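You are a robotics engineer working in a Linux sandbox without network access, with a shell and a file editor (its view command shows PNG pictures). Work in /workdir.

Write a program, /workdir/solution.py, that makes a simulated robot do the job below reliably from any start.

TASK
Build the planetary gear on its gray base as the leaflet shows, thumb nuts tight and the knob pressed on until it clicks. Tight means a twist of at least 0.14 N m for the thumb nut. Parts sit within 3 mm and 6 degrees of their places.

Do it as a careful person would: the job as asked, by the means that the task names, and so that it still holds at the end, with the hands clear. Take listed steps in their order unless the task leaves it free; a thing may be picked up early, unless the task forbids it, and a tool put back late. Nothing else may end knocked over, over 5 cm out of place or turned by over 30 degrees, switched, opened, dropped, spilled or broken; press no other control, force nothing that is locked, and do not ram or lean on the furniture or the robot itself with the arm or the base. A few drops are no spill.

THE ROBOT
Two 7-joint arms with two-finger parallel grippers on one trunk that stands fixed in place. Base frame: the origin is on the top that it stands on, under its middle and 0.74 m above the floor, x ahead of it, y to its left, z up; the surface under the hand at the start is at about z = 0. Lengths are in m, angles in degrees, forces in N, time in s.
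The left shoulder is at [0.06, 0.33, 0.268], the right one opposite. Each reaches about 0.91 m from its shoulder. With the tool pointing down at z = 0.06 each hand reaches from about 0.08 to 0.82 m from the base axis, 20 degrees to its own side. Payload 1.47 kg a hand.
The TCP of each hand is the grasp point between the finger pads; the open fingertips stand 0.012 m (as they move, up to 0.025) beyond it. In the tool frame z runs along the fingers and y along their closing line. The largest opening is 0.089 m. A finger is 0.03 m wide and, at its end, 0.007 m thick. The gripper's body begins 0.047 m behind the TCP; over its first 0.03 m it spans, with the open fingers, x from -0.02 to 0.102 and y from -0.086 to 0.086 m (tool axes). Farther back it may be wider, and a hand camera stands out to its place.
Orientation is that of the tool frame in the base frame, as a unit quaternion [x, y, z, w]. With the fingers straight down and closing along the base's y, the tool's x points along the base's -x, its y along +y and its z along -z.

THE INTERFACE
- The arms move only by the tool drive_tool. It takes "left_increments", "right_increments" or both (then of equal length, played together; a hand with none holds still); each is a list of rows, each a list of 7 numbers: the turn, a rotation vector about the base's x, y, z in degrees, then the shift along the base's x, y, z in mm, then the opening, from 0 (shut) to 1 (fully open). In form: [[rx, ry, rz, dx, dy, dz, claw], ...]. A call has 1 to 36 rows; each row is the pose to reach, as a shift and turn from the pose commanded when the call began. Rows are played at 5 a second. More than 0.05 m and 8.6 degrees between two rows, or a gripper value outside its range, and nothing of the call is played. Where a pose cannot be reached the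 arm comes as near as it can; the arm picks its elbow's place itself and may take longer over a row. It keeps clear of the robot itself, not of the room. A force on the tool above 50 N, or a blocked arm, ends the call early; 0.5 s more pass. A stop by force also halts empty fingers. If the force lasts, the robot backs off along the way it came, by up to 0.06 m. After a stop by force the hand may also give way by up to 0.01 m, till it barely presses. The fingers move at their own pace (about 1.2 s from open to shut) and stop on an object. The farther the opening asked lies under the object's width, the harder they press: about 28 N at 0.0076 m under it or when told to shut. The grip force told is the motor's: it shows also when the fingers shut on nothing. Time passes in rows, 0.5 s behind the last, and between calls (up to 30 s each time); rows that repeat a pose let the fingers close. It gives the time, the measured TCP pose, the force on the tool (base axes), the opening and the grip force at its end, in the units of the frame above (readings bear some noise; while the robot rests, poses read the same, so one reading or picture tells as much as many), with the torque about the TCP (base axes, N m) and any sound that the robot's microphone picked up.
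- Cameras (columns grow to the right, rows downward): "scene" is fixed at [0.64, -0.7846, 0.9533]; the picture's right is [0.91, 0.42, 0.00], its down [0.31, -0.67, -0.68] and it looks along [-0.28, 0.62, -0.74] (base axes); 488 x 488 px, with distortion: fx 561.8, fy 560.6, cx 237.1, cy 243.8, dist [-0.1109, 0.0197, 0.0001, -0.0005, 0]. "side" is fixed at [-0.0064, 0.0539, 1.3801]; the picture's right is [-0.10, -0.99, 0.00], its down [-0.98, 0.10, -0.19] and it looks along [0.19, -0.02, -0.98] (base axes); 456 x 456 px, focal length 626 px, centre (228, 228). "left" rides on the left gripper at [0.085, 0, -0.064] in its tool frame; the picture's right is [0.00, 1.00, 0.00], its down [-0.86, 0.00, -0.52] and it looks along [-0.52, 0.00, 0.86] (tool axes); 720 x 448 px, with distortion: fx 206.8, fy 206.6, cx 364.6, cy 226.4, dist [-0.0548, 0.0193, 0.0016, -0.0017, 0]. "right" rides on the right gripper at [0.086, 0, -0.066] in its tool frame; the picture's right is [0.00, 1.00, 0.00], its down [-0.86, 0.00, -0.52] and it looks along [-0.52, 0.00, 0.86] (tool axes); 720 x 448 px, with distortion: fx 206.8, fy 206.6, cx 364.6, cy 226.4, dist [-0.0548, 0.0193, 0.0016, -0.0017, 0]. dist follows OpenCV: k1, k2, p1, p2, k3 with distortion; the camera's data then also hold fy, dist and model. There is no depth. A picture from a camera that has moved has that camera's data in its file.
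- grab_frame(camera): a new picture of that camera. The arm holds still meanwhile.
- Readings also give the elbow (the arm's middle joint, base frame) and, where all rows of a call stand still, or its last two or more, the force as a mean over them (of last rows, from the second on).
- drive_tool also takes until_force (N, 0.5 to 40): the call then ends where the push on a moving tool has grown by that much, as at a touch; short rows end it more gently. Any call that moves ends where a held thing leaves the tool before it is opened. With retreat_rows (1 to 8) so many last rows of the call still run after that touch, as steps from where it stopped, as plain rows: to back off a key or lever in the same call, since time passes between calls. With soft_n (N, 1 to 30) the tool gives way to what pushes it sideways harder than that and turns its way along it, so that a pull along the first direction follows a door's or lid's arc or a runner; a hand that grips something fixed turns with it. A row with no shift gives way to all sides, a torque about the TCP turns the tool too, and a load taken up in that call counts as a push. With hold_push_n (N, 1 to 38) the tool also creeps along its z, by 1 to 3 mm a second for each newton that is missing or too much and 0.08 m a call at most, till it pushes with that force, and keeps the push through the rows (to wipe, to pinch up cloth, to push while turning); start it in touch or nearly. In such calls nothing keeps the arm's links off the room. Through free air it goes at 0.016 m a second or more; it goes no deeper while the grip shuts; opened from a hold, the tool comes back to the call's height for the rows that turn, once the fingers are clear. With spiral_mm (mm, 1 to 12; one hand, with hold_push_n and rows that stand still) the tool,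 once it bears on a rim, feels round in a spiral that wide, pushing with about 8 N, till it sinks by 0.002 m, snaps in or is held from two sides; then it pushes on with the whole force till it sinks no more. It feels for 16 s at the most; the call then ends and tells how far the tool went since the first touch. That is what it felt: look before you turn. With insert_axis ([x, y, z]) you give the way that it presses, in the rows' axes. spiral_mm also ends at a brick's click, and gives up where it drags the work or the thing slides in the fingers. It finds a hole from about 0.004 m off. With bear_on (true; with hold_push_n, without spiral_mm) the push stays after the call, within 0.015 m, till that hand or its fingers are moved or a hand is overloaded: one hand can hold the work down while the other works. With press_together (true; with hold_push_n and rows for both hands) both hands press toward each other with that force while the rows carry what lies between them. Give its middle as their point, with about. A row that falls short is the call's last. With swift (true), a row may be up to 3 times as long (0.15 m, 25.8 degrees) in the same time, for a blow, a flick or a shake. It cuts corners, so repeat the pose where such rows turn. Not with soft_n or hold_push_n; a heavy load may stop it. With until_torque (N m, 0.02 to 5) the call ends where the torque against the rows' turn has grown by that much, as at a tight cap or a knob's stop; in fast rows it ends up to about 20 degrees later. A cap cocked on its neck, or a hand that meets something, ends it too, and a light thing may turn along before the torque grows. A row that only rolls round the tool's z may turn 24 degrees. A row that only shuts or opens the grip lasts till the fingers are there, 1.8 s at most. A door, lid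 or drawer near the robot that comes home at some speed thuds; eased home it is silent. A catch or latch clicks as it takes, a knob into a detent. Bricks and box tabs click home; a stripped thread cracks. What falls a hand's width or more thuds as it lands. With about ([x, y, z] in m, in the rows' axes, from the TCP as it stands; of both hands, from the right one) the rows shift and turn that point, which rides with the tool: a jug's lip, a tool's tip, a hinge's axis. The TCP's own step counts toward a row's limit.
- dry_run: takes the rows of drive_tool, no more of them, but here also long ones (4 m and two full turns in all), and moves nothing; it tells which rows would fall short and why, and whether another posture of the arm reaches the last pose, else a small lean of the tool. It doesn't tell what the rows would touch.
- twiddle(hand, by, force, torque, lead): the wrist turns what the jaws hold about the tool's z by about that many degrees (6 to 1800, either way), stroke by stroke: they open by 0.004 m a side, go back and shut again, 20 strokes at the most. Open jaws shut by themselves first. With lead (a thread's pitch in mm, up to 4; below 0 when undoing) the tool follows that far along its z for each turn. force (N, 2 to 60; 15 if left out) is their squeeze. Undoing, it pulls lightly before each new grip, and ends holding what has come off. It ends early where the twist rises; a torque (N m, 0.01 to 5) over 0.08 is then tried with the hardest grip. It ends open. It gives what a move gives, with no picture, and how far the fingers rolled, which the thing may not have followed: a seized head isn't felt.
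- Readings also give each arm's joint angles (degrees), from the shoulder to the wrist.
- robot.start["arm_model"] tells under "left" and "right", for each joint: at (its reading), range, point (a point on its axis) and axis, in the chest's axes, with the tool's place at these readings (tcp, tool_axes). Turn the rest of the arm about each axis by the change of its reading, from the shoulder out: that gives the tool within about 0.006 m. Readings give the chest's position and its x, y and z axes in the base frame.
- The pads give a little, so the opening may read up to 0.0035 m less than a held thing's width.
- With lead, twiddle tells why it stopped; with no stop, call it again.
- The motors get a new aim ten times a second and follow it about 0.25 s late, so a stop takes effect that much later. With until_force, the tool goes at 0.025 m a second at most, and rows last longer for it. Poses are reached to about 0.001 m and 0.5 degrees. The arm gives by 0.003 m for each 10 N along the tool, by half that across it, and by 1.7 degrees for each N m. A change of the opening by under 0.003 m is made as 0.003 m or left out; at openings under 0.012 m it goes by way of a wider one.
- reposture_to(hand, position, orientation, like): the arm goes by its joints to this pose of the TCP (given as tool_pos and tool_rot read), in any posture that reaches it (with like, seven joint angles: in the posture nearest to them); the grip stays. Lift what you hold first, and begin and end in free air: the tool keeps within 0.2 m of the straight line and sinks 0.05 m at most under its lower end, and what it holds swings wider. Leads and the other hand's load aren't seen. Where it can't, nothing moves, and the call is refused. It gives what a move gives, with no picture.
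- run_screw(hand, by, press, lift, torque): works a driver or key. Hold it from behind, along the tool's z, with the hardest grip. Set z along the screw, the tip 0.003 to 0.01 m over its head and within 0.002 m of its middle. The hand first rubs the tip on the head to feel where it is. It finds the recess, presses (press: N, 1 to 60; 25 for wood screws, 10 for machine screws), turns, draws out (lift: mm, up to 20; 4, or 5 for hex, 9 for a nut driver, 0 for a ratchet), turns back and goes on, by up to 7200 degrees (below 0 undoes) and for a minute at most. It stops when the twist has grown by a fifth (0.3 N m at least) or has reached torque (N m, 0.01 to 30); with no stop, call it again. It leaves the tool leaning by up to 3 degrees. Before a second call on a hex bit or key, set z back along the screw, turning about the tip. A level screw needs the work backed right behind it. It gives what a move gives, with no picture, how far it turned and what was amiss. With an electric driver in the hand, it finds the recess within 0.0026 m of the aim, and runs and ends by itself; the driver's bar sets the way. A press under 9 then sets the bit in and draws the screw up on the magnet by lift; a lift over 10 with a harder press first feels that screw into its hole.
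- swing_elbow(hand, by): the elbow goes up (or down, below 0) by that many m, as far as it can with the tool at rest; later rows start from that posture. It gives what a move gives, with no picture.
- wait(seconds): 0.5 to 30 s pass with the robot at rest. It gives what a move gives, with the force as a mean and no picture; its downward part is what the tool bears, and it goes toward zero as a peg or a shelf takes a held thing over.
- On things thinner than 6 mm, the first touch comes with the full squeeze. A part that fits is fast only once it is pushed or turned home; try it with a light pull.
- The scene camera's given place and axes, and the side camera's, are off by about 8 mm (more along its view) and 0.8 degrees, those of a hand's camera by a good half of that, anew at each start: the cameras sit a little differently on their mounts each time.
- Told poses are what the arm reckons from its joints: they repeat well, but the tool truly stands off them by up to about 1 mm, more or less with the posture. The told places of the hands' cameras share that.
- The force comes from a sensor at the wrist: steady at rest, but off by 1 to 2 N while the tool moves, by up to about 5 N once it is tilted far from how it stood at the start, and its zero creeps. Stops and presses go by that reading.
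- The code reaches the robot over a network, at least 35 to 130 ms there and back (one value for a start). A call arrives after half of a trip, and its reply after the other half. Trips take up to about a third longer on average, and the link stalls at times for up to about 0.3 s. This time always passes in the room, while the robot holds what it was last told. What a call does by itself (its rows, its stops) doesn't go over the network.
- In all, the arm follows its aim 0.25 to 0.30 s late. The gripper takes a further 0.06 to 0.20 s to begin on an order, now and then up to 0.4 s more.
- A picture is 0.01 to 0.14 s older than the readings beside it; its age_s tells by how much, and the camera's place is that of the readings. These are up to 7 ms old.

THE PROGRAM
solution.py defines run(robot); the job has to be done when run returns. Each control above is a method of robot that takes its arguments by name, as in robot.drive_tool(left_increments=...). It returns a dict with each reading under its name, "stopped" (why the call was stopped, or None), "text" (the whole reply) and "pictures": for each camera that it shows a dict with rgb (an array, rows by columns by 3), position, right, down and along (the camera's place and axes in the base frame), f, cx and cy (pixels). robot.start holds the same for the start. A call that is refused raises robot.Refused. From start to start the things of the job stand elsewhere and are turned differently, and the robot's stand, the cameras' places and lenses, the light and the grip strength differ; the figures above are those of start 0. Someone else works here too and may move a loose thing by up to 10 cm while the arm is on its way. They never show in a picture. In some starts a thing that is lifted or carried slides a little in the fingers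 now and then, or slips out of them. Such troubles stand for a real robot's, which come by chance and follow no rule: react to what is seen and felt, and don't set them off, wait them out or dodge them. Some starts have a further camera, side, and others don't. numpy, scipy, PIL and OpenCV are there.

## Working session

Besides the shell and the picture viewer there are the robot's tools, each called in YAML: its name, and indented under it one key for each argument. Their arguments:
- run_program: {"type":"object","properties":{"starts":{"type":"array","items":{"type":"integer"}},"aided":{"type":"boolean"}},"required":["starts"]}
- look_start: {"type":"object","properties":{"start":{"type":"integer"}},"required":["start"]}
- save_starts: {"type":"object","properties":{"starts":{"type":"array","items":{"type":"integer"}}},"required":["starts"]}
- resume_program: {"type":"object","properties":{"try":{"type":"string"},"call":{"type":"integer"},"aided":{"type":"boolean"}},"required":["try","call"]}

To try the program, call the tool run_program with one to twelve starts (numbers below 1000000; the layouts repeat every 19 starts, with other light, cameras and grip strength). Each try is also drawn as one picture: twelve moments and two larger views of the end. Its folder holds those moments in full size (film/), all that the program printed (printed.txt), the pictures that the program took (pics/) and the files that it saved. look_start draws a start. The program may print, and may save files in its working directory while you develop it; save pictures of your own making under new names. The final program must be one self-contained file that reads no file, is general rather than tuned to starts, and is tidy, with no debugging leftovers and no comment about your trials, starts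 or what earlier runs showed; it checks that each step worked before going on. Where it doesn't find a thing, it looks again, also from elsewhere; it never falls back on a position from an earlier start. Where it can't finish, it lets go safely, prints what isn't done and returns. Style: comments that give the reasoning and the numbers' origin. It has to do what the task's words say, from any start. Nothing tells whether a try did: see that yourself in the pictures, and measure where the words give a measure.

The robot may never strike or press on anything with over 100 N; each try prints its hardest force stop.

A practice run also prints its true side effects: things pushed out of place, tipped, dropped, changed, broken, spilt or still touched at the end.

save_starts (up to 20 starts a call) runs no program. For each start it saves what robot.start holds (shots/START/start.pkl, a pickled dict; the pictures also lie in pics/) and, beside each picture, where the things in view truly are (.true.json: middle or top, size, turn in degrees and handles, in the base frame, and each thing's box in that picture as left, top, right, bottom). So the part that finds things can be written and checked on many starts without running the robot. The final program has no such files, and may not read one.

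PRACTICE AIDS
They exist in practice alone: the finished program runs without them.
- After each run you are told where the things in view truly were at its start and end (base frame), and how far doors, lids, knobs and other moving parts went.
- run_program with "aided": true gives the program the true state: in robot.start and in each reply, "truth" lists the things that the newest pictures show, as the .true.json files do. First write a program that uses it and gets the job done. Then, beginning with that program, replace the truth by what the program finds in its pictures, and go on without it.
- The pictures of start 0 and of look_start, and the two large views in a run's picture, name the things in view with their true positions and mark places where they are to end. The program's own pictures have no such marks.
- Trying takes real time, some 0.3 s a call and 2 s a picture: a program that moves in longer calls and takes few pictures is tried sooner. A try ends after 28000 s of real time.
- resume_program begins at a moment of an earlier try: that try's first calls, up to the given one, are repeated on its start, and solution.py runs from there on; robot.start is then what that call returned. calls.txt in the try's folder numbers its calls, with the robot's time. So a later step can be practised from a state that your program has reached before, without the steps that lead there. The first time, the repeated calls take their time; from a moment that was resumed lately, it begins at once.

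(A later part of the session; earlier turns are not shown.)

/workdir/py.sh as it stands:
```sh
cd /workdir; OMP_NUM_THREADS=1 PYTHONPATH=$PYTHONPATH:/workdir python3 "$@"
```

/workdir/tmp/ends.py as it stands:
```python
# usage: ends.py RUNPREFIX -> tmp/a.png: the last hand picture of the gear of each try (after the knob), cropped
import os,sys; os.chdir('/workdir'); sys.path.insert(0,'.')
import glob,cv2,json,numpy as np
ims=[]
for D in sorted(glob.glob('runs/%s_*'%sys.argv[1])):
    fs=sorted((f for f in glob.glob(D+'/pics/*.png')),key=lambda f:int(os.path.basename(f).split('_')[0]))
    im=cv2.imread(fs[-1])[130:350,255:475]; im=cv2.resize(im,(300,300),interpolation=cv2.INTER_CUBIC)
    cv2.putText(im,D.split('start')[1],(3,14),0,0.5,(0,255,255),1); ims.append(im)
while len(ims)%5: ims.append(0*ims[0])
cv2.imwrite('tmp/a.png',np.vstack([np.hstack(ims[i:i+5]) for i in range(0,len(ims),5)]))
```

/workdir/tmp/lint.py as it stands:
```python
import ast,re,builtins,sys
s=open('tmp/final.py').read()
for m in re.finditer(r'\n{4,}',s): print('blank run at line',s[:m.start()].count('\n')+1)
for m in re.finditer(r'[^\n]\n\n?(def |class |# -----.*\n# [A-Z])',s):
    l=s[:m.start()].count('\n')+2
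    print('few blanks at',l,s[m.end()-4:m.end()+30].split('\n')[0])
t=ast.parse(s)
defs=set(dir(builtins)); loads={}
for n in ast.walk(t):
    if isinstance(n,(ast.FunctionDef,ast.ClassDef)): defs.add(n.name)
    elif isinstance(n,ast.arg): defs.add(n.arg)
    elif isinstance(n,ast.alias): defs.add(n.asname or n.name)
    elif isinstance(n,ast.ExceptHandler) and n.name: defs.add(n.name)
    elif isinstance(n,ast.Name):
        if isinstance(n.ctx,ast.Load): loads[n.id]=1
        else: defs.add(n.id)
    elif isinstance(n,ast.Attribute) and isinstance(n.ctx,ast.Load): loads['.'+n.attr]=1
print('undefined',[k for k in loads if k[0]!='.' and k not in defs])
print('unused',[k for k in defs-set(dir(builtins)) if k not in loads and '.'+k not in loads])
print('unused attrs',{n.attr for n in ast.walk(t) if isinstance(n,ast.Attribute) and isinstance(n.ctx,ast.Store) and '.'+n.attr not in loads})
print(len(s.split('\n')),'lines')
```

run_program:
  starts: [139,140,141,142,143,144,145,146,147,148]

```text
start 139: the program ran to its end; ended at 1687 s after 703 calls; force stops 0; side effects: none; picture: runs/061_start139/film.png
truly, at the start (base frame, m): ball bearing middle [0.166, -0.012, 0.006], turned -12.0 degrees; planet pin middle [0.388, -0.1, 0.029], turned -89.0 degrees; flanged bushing middle [0.184, -0.194, 0.01], turned -141.0 degrees; planet gear middle [0.355, -0.366, 0.01], turned -10.0 degrees; tall spacer middle [0.459, -0.06, 0.013], turned 114.0 degrees; planet pin middle [0.389, -0.14, 0.029], turned -89.0 degrees; flanged bushing middle [0.516, -0.098, 0.01], turned -174.0 degrees; planet gear middle [0.163, -0.084, 0.01], turned -8.0 degrees; tall spacer middle [0.325, -0.116, 0.013], turned 112.0 degrees; planet pin middle [0.39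, -0.18, 0.029], turned -89.0 degrees; flanged bushing middle [0.211, 0.119, 0.01], turned -154.0 degrees; planet gear middle [0.417, -0.368, 0.01], turned 6.0 degrees; tall spacer middle [0.473, -0.162, 0.013], turned -134.0 degrees; sun gear middle [0.161, -0.285, 0.032], turned -23.0 degrees; ring gear middle [0.236, 0.268, 0.009], turned 102.0 degrees; carrier plate middle [0.408, 0.311, 0.009], turned -141.0 degrees
truly, at the end (base frame, m): ball bearing middle [0.315, 0.031, 0.017], turned 6.0 degrees; planet pin middle [0.298, 0.06, 0.029], turned 4.0 degrees; flanged bushing middle [0.298, 0.001, 0.028], turned -125.0 degrees; planet gear middle [0.299, 0.002, 0.032], turned 52.0 degrees; tall spacer middle [0.277, 0.03, 0.031], turned 104.0 degrees; planet pin middle [0.349, 0.03, 0.029], turned -118.0 degrees; flanged bushing middle [0.298, 0.059, 0.028], turned -107.0 degrees; planet gear middle [0.349, 0.031, 0.032], turned 2.0 degrees; tall spacer middle [0.334, -0.003, 0.031], turned 126.0 degrees; planet pin middle [0.298, 0.001, 0.029], turned -54.0 degrees; flanged bushing middle [0.349, 0.031, 0.028], turned 29.0 degrees; planet gear middle [0.298, 0.059, 0.032], turned 73.0 degrees; tall spacer middle [0.334, 0.063, 0.031], turned 180.0 degrees; sun gear middle [0.315, 0.031, 0.044], turned -1.0 degrees; ring gear middle [0.315, 0.031, 0.027], turned 147.0 degrees; carrier plate middle [0.317, 0.034, 0.052], turned 150.0 degrees
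The pin: it slipped out of the fingers.
The bushing: the base seems to have moved.
The bushing: it slipped out of the fingers.
The bushing: it is no longer where it was seen.
The knob: the base seems to have moved.
The planetary gear is built.

start 140: the program ran to its end; ended at 1345 s after 541 calls; force stops 0; side effects: none; picture: runs/061_start140/film.png
truly, at the start (base frame, m): ball bearing middle [0.58, -0.167, 0.006], turned -31.0 degrees; planet pin middle [0.452, 0.034, 0.029], turned -110.0 degrees; flanged bushing middle [0.14, 0.182, 0.01], turned -12.0 degrees; planet gear middle [0.159, 0.096, 0.01], turned 145.0 degrees; tall spacer middle [0.139, -0.016, 0.013], turned -69.0 degrees; planet pin middle [0.438, -0.004, 0.029], turned -110.0 degrees; flanged bushing middle [0.484, 0.314, 0.01], turned -107.0 degrees; planet gear middle [0.25, -0.05, 0.01], turned 120.0 degrees; tall spacer middle [0.413, -0.233, 0.013], turned 175.0 degrees; planet pin middle [0.424, -0.041, 0.029], turned -110.0 degrees; flanged bushing middle [0.509, 0.114, 0.01], turned -43.0 degrees; planet gear middle [0.247, 0.038, 0.01], turned -48.0 degrees; tall spacer middle [0.431, -0.183, 0.013], turned -176.0 degrees; sun gear middle [0.287, -0.167, 0.032], turned -80.0 degrees; ring gear middle [0.238, 0.384, 0.009], turned -13.0 degrees; carrier plate middle [0.484, 0.415, 0.009], turned 31.0 degrees
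truly, at the end (base frame, m): ball bearing middle [0.314, 0.18, 0.017], turned 16.0 degrees; planet pin middle [0.298, 0.151, 0.029], turned -101.0 degrees; flanged bushing middle [0.348, 0.18, 0.028], turned -13.0 degrees; planet gear middle [0.347, 0.18, 0.032], turned 167.0 degrees; tall spacer middle [0.333, 0.213, 0.031], turned -11.0 degrees; planet pin middle [0.298, 0.209, 0.029], turned 0.0 degrees; flanged bushing middle [0.298, 0.209, 0.028], turned -99.0 degrees; planet gear middle [0.298, 0.151, 0.032], turned 140.0 degrees; tall spacer middle [0.276, 0.179, 0.031], turned -159.0 degrees; planet pin middle [0.348, 0.18, 0.029], turned -146.0 degrees; flanged bushing middle [0.298, 0.151, 0.028], turned -31.0 degrees; planet gear middle [0.298, 0.209, 0.032], turned 21.0 degrees; tall spacer middle [0.333, 0.147, 0.031], turned -154.0 degrees; sun gear middle [0.314, 0.18, 0.044], turned -56.0 degrees; ring gear middle [0.314, 0.18, 0.027], turned -129.0 degrees; carrier plate middle [0.316, 0.177, 0.052], turned 30.0 degrees
The pin: it doesn't seem to sit in its place.
The planetary gear is built.

start 141: the program ran to its end; ended at 2080 s after 931 calls; force stops 0; side effects: none; picture: runs/061_start141/film.png
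truly, at the start (base frame, m): ball bearing middle [0.535, -0.263, 0.006], turned -120.0 degrees; planet pin middle [0.326, -0.082, 0.029], turned -79.0 degrees; flanged bushing middle [0.068, -0.119, 0.01], turned 24.0 degrees; planet gear middle [0.183, 0.183, 0.01], turned -71.0 degrees; tall spacer middle [0.141, -0.207, 0.013], turned -14.0 degrees; planet pin middle [0.334, -0.121, 0.029], turned -79.0 degrees; flanged bushing middle [0.507, -0.022, 0.01], turned -45.0 degrees; planet gear middle [0.398, -0.282, 0.01], turned 131.0 degrees; tall spacer middle [0.174, -0.274, 0.013], turned 23.0 degrees; planet pin middle [0.341, -0.16, 0.029], turned -79.0 degrees; flanged bushing middle [0.095, -0.04, 0.01], turned -11.0 degrees; planet gear middle [0.085, 0.074, 0.01], turned 121.0 degrees; tall spacer middle [0.456, 0.097, 0.013], turned -81.0 degrees; sun gear middle [0.233, -0.186, 0.032], turned -1.0 degrees; ring gear middle [0.266, 0.377, 0.009], turned -126.0 degrees; carrier plate middle [0.463, 0.388, 0.009], turned -154.0 degrees
truly, at the end (base frame, m): ball bearing middle [0.314, 0.08, 0.017], turned -105.0 degrees; planet pin middle [0.298, 0.051, 0.029], turned -61.0 degrees; flanged bushing middle [0.348, 0.08, 0.028], turned 47.0 degrees; planet gear middle [0.297, 0.05, 0.032], turned -175.0 degrees; tall spacer middle [0.333, 0.047, 0.031], turned 40.0 degrees; planet pin middle [0.297, 0.109, 0.029], turned 9.0 degrees; flanged bushing middle [0.298, 0.05, 0.028], turned 69.0 degrees; planet gear middle [0.297, 0.109, 0.032], turned -174.0 degrees; tall spacer middle [0.333, 0.113, 0.031], turned -49.0 degrees; planet pin middle [0.348, 0.08, 0.029], turned -104.0 degrees; flanged bushing middle [0.297, 0.109, 0.028], turned 2.0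 degrees; planet gear middle [0.347, 0.08, 0.032], turned -175.0 degrees; tall spacer middle [0.276, 0.08, 0.031], turned -109.0 degrees; sun gear middle [0.314, 0.08, 0.044], turned 100.0 degrees; ring gear middle [0.313, 0.08, 0.027], turned 152.0 degrees; carrier plate middle [0.316, 0.082, 0.052], turned 150.0 degrees
The bearing: it slipped out of the fingers.
The bushing: it is no longer where it was seen.
The bushing: it slipped out of the fingers.
The planet gear: it slipped out of the fingers.
The sun gear: it slipped out of the fingers.
The carrier: it slipped out of the fingers.
The carrier: the base seems to have moved.
The knob: it slipped out of the fingers.
The planetary gear is built.

start 142: the program ran to its end; ended at 1663 s after 784 calls; force stops 0; side effects: none; picture: runs/061_start142/film.png
truly, at the start (base frame, m): ball bearing middle [0.3, 0.102, 0.006], turned -54.0 degrees; planet pin middle [0.432, 0.245, 0.029], turned -90.0 degrees; flanged bushing middle [0.499, 0.439, 0.01], turned -105.0 degrees; planet gear middle [0.179, 0.376, 0.01], turned 38.0 degrees; tall spacer middle [0.461, 0.362, 0.013], turned 92.0 degrees; planet pin middle [0.432, 0.205, 0.029], turned -90.0 degrees; flanged bushing middle [0.212, 0.066, 0.01], turned -104.0 degrees; planet gear middle [0.192, 0.227, 0.01], turned -92.0 degrees; tall spacer middle [0.495, 0.476, 0.013], turned -13.0 degrees; planet pin middle [0.433, 0.165, 0.029], turned -90.0 degrees; flanged bushing middle [0.516, 0.11, 0.01], turned -77.0 degrees; planet gear middle [0.209, 0.008, 0.01], turned -18.0 degrees; tall spacer middle [0.364, 0.182, 0.013], turned -90.0 degrees; sun gear middle [0.325, 0.049, 0.032], turned -13.0 degrees; ring gear middle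 [0.111, 0.53, 0.009], turned -52.0 degrees; carrier plate middle [0.489, 0.628, 0.009], turned -130.0 degrees
truly, at the end (base frame, m): ball bearing middle [0.315, 0.381, 0.017], turned 13.0 degrees; planet pin middle [0.298, 0.351, 0.029], turned -106.0 degrees; flanged bushing middle [0.298, 0.352, 0.028], turned -164.0 degrees; planet gear middle [0.299, 0.41, 0.032], turned 17.0 degrees; tall spacer middle [0.334, 0.414, 0.031], turned 138.0 degrees; planet pin middle [0.298, 0.41, 0.029], turned -37.0 degrees; flanged bushing middle [0.298, 0.41, 0.028], turned -24.0 degrees; planet gear middle [0.299, 0.352, 0.032], turned -54.0 degrees; tall spacer middle [0.334, 0.348, 0.031], turned -90.0 degrees; planet pin middle [0.349, 0.381, 0.029], turned 31.0 degrees; flanged bushing middle [0.349, 0.381, 0.028], turned 22.0 degrees; planet gear middle [0.349, 0.381, 0.032], turned 112.0 degrees; tall spacer middle [0.277, 0.381, 0.031], turned -23.0 degrees; sun gear middle [0.315, 0.381, 0.044], turned 69.0 degrees; ring gear middle [0.316, 0.381, 0.027], turned -140.0 degrees; carrier plate middle [0.317, 0.384, 0.052], turned 150.0 degrees
The sun gear: things no longer stand where they were seen.
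The spacer: it slipped out of the fingers.
The planetary gear is built.

start 143: the program ran to its end; ended at 1299 s after 557 calls; force stops 0; side effects: none; picture: runs/061_start143/film.png
truly, at the start (base frame, m): ball bearing middle [0.479, -0.084, 0.006], turned -148.0 degrees; planet pin middle [0.37, -0.023, 0.029], turned -78.0 degrees; flanged bushing middle [0.307, -0.062, 0.01], turned -76.0 degrees; planet gear middle [0.45, 0.155, 0.01], turned 82.0 degrees; tall spacer middle [0.271, -0.123, 0.013], turned -125.0 degrees; planet pin middle [0.378, -0.063, 0.029], turned -78.0 degrees; flanged bushing middle [0.521, 0.028, 0.01], turned -17.0 degrees; planet gear middle [0.151, 0.03, 0.01], turned -107.0 degrees; tall spacer middle [0.285, -0.23, 0.013], turned -165.0 degrees; planet pin middle [0.386, -0.102, 0.029], turned -78.0 degrees; flanged bushing middle [0.212, 0.017, 0.01], turned -157.0 degrees; planet gear middle [0.218, -0.139, 0.01], turned 164.0 degrees; tall spacer middle [0.607, -0.142, 0.013], turned -94.0 degrees; sun gear middle [0.44, -0.247, 0.032], turned 138.0 degrees; ring gear middle [0.299, 0.434, 0.009], turned -50.0 degrees; carrier plate middle [0.483, 0.469, 0.009], turned 130.0 degrees
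truly, at the end (base frame, m): ball bearing middle [0.315, 0.181, 0.017], turned -166.0 degrees; planet pin middle [0.298, 0.152, 0.029], turned -59.0 degrees; flanged bushing middle [0.298, 0.21, 0.028], turned -14.0 degrees; planet gear middle [0.349, 0.18, 0.032], turned 48.0 degrees; tall spacer middle [0.334, 0.148, 0.031], turned -55.0 degrees; planet pin middle [0.298, 0.21, 0.029], turned 3.0 degrees; flanged bushing middle [0.298, 0.152, 0.028], turned -2.0 degrees; planet gear middle [0.299, 0.152, 0.032], turned -115.0 degrees; tall spacer middle [0.277, 0.181, 0.031], turned -128.0 degrees; planet pin middle [0.349, 0.181, 0.029], turned -123.0 degrees; flanged bushing middle [0.349, 0.18, 0.028], turned -162.0 degrees; planet gear middle [0.299, 0.209, 0.032], turned -116.0 degrees; tall spacer middle [0.334, 0.213, 0.031], turned -88.0 degrees; sun gear middle [0.315, 0.181, 0.044], turned 175.0 degrees; ring gear middle [0.315, 0.179, 0.027], turned -128.0 degrees; carrier plate middle [0.317, 0.178, 0.052], turned 30.0 degrees
The planetary gear is built.

start 144: the program ran to its end; ended at 1502 s after 612 calls; force stops 0; side effects: none; picture: runs/061_start144/film.png
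truly, at the start (base frame, m): ball bearing middle [0.521, -0.15, 0.006], turned 134.0 degrees; planet pin middle [0.393, 0.02, 0.029], turned -86.0 degrees; flanged bushing middle [0.53, -0.004, 0.01], turned 89.0 degrees; planet gear middle [0.305, -0.081, 0.01], turned 88.0 degrees; tall spacer middle [0.324, 0.032, 0.013], turned -160.0 degrees; planet pin middle [0.396, -0.02, 0.029], turned -86.0 degrees; flanged bushing middle [0.542, 0.152, 0.01], turned 11.0 degrees; planet gear middle [0.468, -0.054, 0.01], turned -71.0 degrees; tall spacer middle [0.306, -0.168, 0.013], turned 69.0 degrees; planet pin middle [0.399, -0.06, 0.029], turned -86.0 degrees; flanged bushing middle [0.111, -0.087, 0.01], turned 7.0 degrees; planet gear middle [0.178, 0.125, 0.01], turned 149.0 degrees; tall spacer middle [0.174, -0.155, 0.013], turned 127.0 degrees; sun gear middle [0.218, -0.037, 0.032], turned -172.0 degrees; ring gear middle [0.184, 0.464, 0.009], turned -96.0 degrees; carrier plate middle [0.378, 0.466, 0.009], turned -104.0 degrees
truly, at the end (base frame, m): ball bearing middle [0.314, 0.18, 0.017], turned 119.0 degrees; planet pin middle [0.298, 0.151, 0.029], turned -40.0 degrees; flanged bushing middle [0.297, 0.21, 0.028], turned 144.0 degrees; planet gear middle [0.297, 0.152, 0.032], turned 119.0 degrees; tall spacer middle [0.334, 0.147, 0.031], turned -150.0 degrees; planet pin middle [0.298, 0.209, 0.029], turned -31.0 degrees; flanged bushing middle [0.297, 0.151, 0.028], turned 151.0 degrees; planet gear middle [0.297, 0.209, 0.032], turned -23.0 degrees; tall spacer middle [0.334, 0.213, 0.031], turned 169.0 degrees; planet pin middle [0.348, 0.18, 0.029], turned -121.0 degrees; flanged bushing middle [0.348, 0.18, 0.028], turned -169.0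 degrees; planet gear middle [0.348, 0.18, 0.032], turned 144.0 degrees; tall spacer middle [0.277, 0.18, 0.031], turned 172.0 degrees; sun gear middle [0.314, 0.18, 0.044], turned -150.0 degrees; ring gear middle [0.314, 0.18, 0.027], turned 137.0 degrees; carrier plate middle [0.316, 0.183, 0.052], turned 150.0 degrees
The bushing: it is no longer where it was seen.
The ring gear: it slipped out of the fingers.
The spacer: the base seems to have moved.
The planetary gear is built.

start 145: the program ran to its end; ended at 1388 s after 627 calls; force stops 0; side effects: none; picture: runs/061_start145/film.png
truly, at the start (base frame, m): ball bearing middle [0.216, -0.044, 0.006], turned -77.0 degrees; planet pin middle [0.379, 0.032, 0.029], turned -94.0 degrees; flanged bushing middle [0.46, 0.208, 0.01], turned 2.0 degrees; planet gear middle [0.475, -0.082, 0.01], turned 57.0 degrees; tall spacer middle [0.244, -0.218, 0.013], turned -75.0 degrees; planet pin middle [0.376, -0.008, 0.029], turned -94.0 degrees; flanged bushing middle [0.443, 0.078, 0.01], turned 27.0 degrees; planet gear middle [0.155, 0.188, 0.01], turned -137.0 degrees; tall spacer middle [0.442, 0.251, 0.013], turned -165.0 degrees; planet pin middle [0.373, -0.048, 0.029], turned -94.0 degrees; flanged bushing middle [0.201, 0.033, 0.01], turned 56.0 degrees; planet gear middle [0.41, -0.225, 0.01], turned 129.0 degrees; tall spacer middle [0.268, 0.051, 0.013], turned -17.0 degrees; sun gear middle [0.3, -0.123, 0.032], turned 111.0 degrees; ring gear middle [0.305, 0.447, 0.009], turned 178.0 degrees; carrier plate middle [0.468, 0.427, 0.009], turned 84.0 degrees
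truly, at the end (base frame, m): ball bearing middle [0.315, 0.181, 0.017], turned -2.0 degrees; planet pin middle [0.298, 0.152, 0.029], turned -83.0 degrees; flanged bushing middle [0.349, 0.181, 0.028], turned -44.0 degrees; planet gear middle [0.299, 0.153, 0.032], turned 72.0 degrees; tall spacer middle [0.334, 0.214, 0.031], turned 29.0 degrees; planet pin middle [0.298, 0.21, 0.029], turned -20.0 degrees; flanged bushing middle [0.298, 0.21, 0.028], turned 57.0 degrees; tall spacer middle [0.334, 0.148, 0.031], turned 173.0 degrees; planet pin middle [0.349, 0.181, 0.029], turned -126.0 degrees; flanged bushing middle [0.298, 0.152, 0.028], turned 78.0 degrees; planet gear middle [0.349, 0.181, 0.032], turned 119.0 degrees; tall spacer middle [0.277, 0.181, 0.031], turned 2.0 degrees; sun gear middle [0.315, 0.181, 0.044], turned 149.0 degrees; ring gear middle [0.315, 0.181, 0.027], turned 86.0 degrees; carrier plate middle [0.317, 0.179, 0.052], turned 30.0 degrees; thumb nut middle [0.334, 0.148, 0.061], turned 54.0 degrees
The bearing: it is no longer where it was seen.
The planetary gear is built.

start 146: the program ran to its end; ended at 1347 s after 534 calls; force stops 0; side effects: none; picture: runs/061_start146/film.png
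truly, at the start (base frame, m): ball bearing middle [0.482, -0.214, 0.006], turned -72.0 degrees; planet pin middle [0.363, -0.017, 0.029], turned -90.0 degrees; flanged bushing middle [0.556, -0.147, 0.01], turned -138.0 degrees; planet gear middle [0.221, -0.197, 0.01], turned 145.0 degrees; tall spacer middle [0.208, -0.02, 0.013], turned -112.0 degrees; planet pin middle [0.363, -0.057, 0.029], turned -90.0 degrees; flanged bushing middle [0.126, 0.047, 0.01], turned 74.0 degrees; planet gear middle [0.417, -0.214, 0.01], turned -96.0 degrees; tall spacer middle [0.441, 0.139, 0.013], turned -162.0 degrees; planet pin middle [0.363, -0.097, 0.029], turned -90.0 degrees; flanged bushing middle [0.214, -0.066, 0.01], turned -134.0 degrees; planet gear middle [0.147, 0.22, 0.01], turned -145.0 degrees; tall spacer middle [0.316, -0.106, 0.013], turned 106.0 degrees; sun gear middle [0.471, 0.197, 0.032], turned 71.0 degrees; ring gear middle [0.271, 0.38, 0.009], turned 40.0 degrees; carrier plate middle [0.475, 0.373, 0.009], turned 86.0 degrees
truly, at the end (base frame, m): ball bearing middle [0.315, 0.131, 0.017], turned -87.0 degrees; planet pin middle [0.299, 0.102, 0.029], turned -74.0 degrees; flanged bushing middle [0.299, 0.102, 0.028], turned -93.0 degrees; planet gear middle [0.349, 0.13, 0.032], turned 164.0 degrees; tall spacer middle [0.334, 0.098, 0.031], turned -98.0 degrees; planet pin middle [0.299, 0.16, 0.029], turned -16.0 degrees; planet gear middle [0.299, 0.102, 0.032], turned -73.0 degrees; tall spacer middle [0.334, 0.164, 0.031], turned 152.0 degrees; planet pin middle [0.349, 0.131, 0.029], turned -119.0 degrees; flanged bushing middle [0.299, 0.16, 0.028], turned -72.0 degrees; tall spacer middle [0.277, 0.131, 0.031], turned 64.0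 degrees; sun gear middle [0.315, 0.131, 0.044], turned 61.0 degrees; ring gear middle [0.316, 0.13, 0.027], turned 16.0 degrees; carrier plate middle [0.317, 0.128, 0.052], turned 30.0 degrees; thumb nut middle [0.277, 0.131, 0.061], turned 66.0 degrees; thumb nut middle [0.334, 0.098, 0.061], turned -24.0 degrees
The planetary gear is built.

start 147: the program ran to its end; ended at 1598 s after 698 calls; force stops 0; side effects: none; picture: runs/061_start147/film.png
truly, at the start (base frame, m): ball bearing middle [0.397, -0.173, 0.006], turned -159.0 degrees; planet pin middle [0.398, 0.012, 0.029], turned -73.0 degrees; flanged bushing middle [0.3, -0.103, 0.01], turned -180.0 degrees; planet gear middle [0.137, 0.191, 0.01], turned -114.0 degrees; tall spacer middle [0.313, 0.016, 0.013], turned 130.0 degrees; planet pin middle [0.41, -0.026, 0.029], turned -73.0 degrees; flanged bushing middle [0.235, -0.206, 0.01], turned 81.0 degrees; planet gear middle [0.315, -0.161, 0.01], turned 109.0 degrees; tall spacer middle [0.199, 0.122, 0.013], turned 59.0 degrees; planet pin middle [0.421, -0.064, 0.029], turned -73.0 degrees; flanged bushing middle [0.49, -0.023, 0.01], turned 91.0 degrees; planet gear middle [0.12, -0.093, 0.01], turned 141.0 degrees; tall spacer middle [0.259, 0.007, 0.013], turned 149.0 degrees; sun gear middle [0.245, -0.139, 0.032], turned 85.0 degrees; ring gear middle [0.287, 0.457, 0.009], turned 151.0 degrees; carrier plate middle [0.454, 0.367, 0.009], turned 174.0 degrees
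truly, at the end (base frame, m): ball bearing middle [0.315, 0.18, 0.017], turned -165.0 degrees; planet pin middle [0.297, 0.15, 0.029], turned -58.0 degrees; flanged bushing middle [0.298, 0.15, 0.028], turned -116.0 degrees; planet gear middle [0.348, 0.18, 0.032], turned 170.0 degrees; tall spacer middle [0.334, 0.146, 0.031], turned 140.0 degrees; planet pin middle [0.297, 0.208, 0.029], turned 4.0 degrees; flanged bushing middle [0.297, 0.208, 0.028], turned 145.0 degrees; planet gear middle [0.298, 0.208, 0.032], turned 169.0 degrees; planet pin middle [0.348, 0.179, 0.029], turned -99.0 degrees; flanged bushing middle [0.348, 0.179, 0.028], turned 79.0 degrees; planet gear middle [0.298, 0.15, 0.032], turned -167.0 degrees; tall spacer middle [0.276, 0.18, 0.031], turned -176.0 degrees; sun gear middle [0.314, 0.18, 0.044], turned 119.0 degrees; ring gear middle [0.315, 0.18, 0.027], turned 69.0 degrees; carrier plate middle [0.316, 0.182, 0.052], turned 150.0 degrees; thumb nut middle [0.276, 0.179, 0.061], turned 124.0 degrees
The pin: it slipped out of the fingers.
The planet gear: it is no longer where it was seen.
The planet gear: it slipped out of the fingers.
The carrier: it slipped out of the fingers.
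The planetary gear is built.

start 148: the program ran to its end; ended at 1440 s after 615 calls; force stops 0; side effects: none; picture: runs/061_start148/film.png
truly, at the start (base frame, m): ball bearing middle [0.591, -0.08, 0.006], turned 93.0 degrees; planet pin middle [0.382, 0.043, 0.029], turned -87.0 degrees; flanged bushing middle [0.452, -0.117, 0.01], turned 81.0 degrees; planet gear middle [0.203, -0.23, 0.01], turned -122.0 degrees; tall spacer middle [0.49, -0.164, 0.013], turned 109.0 degrees; planet pin middle [0.384, 0.003, 0.029], turned -87.0 degrees; flanged bushing middle [0.256, -0.02, 0.01], turned 36.0 degrees; planet gear middle [0.305, 0.045, 0.01], turned -74.0 degrees; tall spacer middle [0.496, 0.27, 0.013], turned 56.0 degrees; planet pin middle [0.386, -0.037, 0.029], turned -87.0 degrees; flanged bushing middle [0.338, -0.167, 0.01], turned -56.0 degrees; planet gear middle [0.165, 0.208, 0.01], turned 107.0 degrees; tall spacer middle [0.45, 0.092, 0.013], turned -160.0 degrees; sun gear middle [0.281, -0.126, 0.032], turned -15.0 degrees; ring gear middle [0.268, 0.454, 0.009], turned 76.0 degrees; carrier plate middle [0.444, 0.38, 0.009], turned -118.0 degrees
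truly, at the end (base frame, m): ball bearing middle [0.314, 0.179, 0.017], turned -165.0 degrees; planet pin middle [0.297, 0.15, 0.029], turned -75.0 degrees; flanged bushing middle [0.297, 0.208, 0.028], turned 126.0 degrees; planet gear middle [0.297, 0.208, 0.032], turned -48.0 degrees; tall spacer middle [0.334, 0.147, 0.031], turned 144.0 degrees; planet pin middle [0.297, 0.209, 0.029], turned -22.0 degrees; flanged bushing middle [0.348, 0.18, 0.028], turned 36.0 degrees; planet gear middle [0.297, 0.151, 0.032], turned -75.0 degrees; planet pin middle [0.348, 0.18, 0.029], turned -137.0 degrees; flanged bushing middle [0.297, 0.151, 0.028], turned -30.0 degrees; planet gear middle [0.347, 0.18, 0.032], turned 72.0 degrees; tall spacer middle [0.277, 0.18, 0.031], turned -152.0 degrees; sun gear middle [0.314, 0.179, 0.044], turned 2.0 degrees; ring gear middle [0.313, 0.18, 0.027], turned 26.0 degrees; carrier plate middle [0.316, 0.182, 0.052], turned 150.0 degrees; thumb nut middle [0.333, 0.212, 0.061], turned 45.0 degrees
The spacer: the base seems to have moved.
The planetary gear is built.
```

```bash
cd /workdir; sh py.sh tmp/ends.py 061; grep -c slipped runs/061_*/printed.txt; grep -c slipped runs/058_*/printed.txt; md5sum solution.py; cp solution.py tmp/final.py; sh py.sh tmp/lint.py; grep -n -E "open\(|pickle|truth|start [0-9]|trial" solution.py
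```

```text
runs/061_start139/printed.txt:2
runs/061_start140/printed.txt:0
runs/061_start141/printed.txt:6
runs/061_start142/printed.txt:1
runs/061_start143/printed.txt:0
runs/061_start144/printed.txt:1
runs/061_start145/printed.txt:0
runs/061_start146/printed.txt:0
runs/061_start147/printed.txt:3
runs/061_start148/printed.txt:0
runs/058_start129/printed.txt:1
runs/058_start130/printed.txt:0
runs/058_start131/printed.txt:0
runs/058_start132/printed.txt:0
runs/058_start133/printed.txt:0
runs/058_start134/printed.txt:0
runs/058_start135/printed.txt:4
runs/058_start136/printed.txt:0
runs/058_start137/printed.txt:0
runs/058_start138/printed.txt:0
1151ffbcee878a279d1843142bb363f1  solution.py
few blanks at 510 ass Tier:
few blanks at 847 def shift(direction, size):
undefined []
unused ['_']
unused attrs set()
2008 lines
```

View /workdir/tmp/a.png

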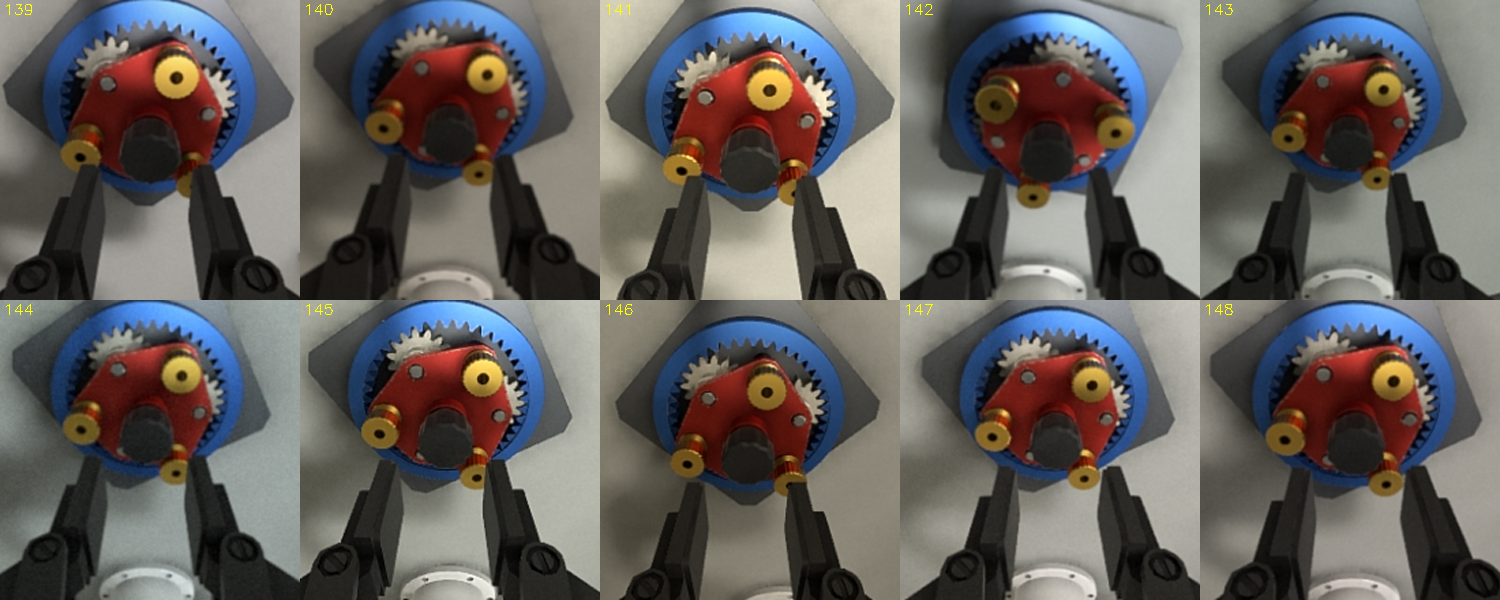

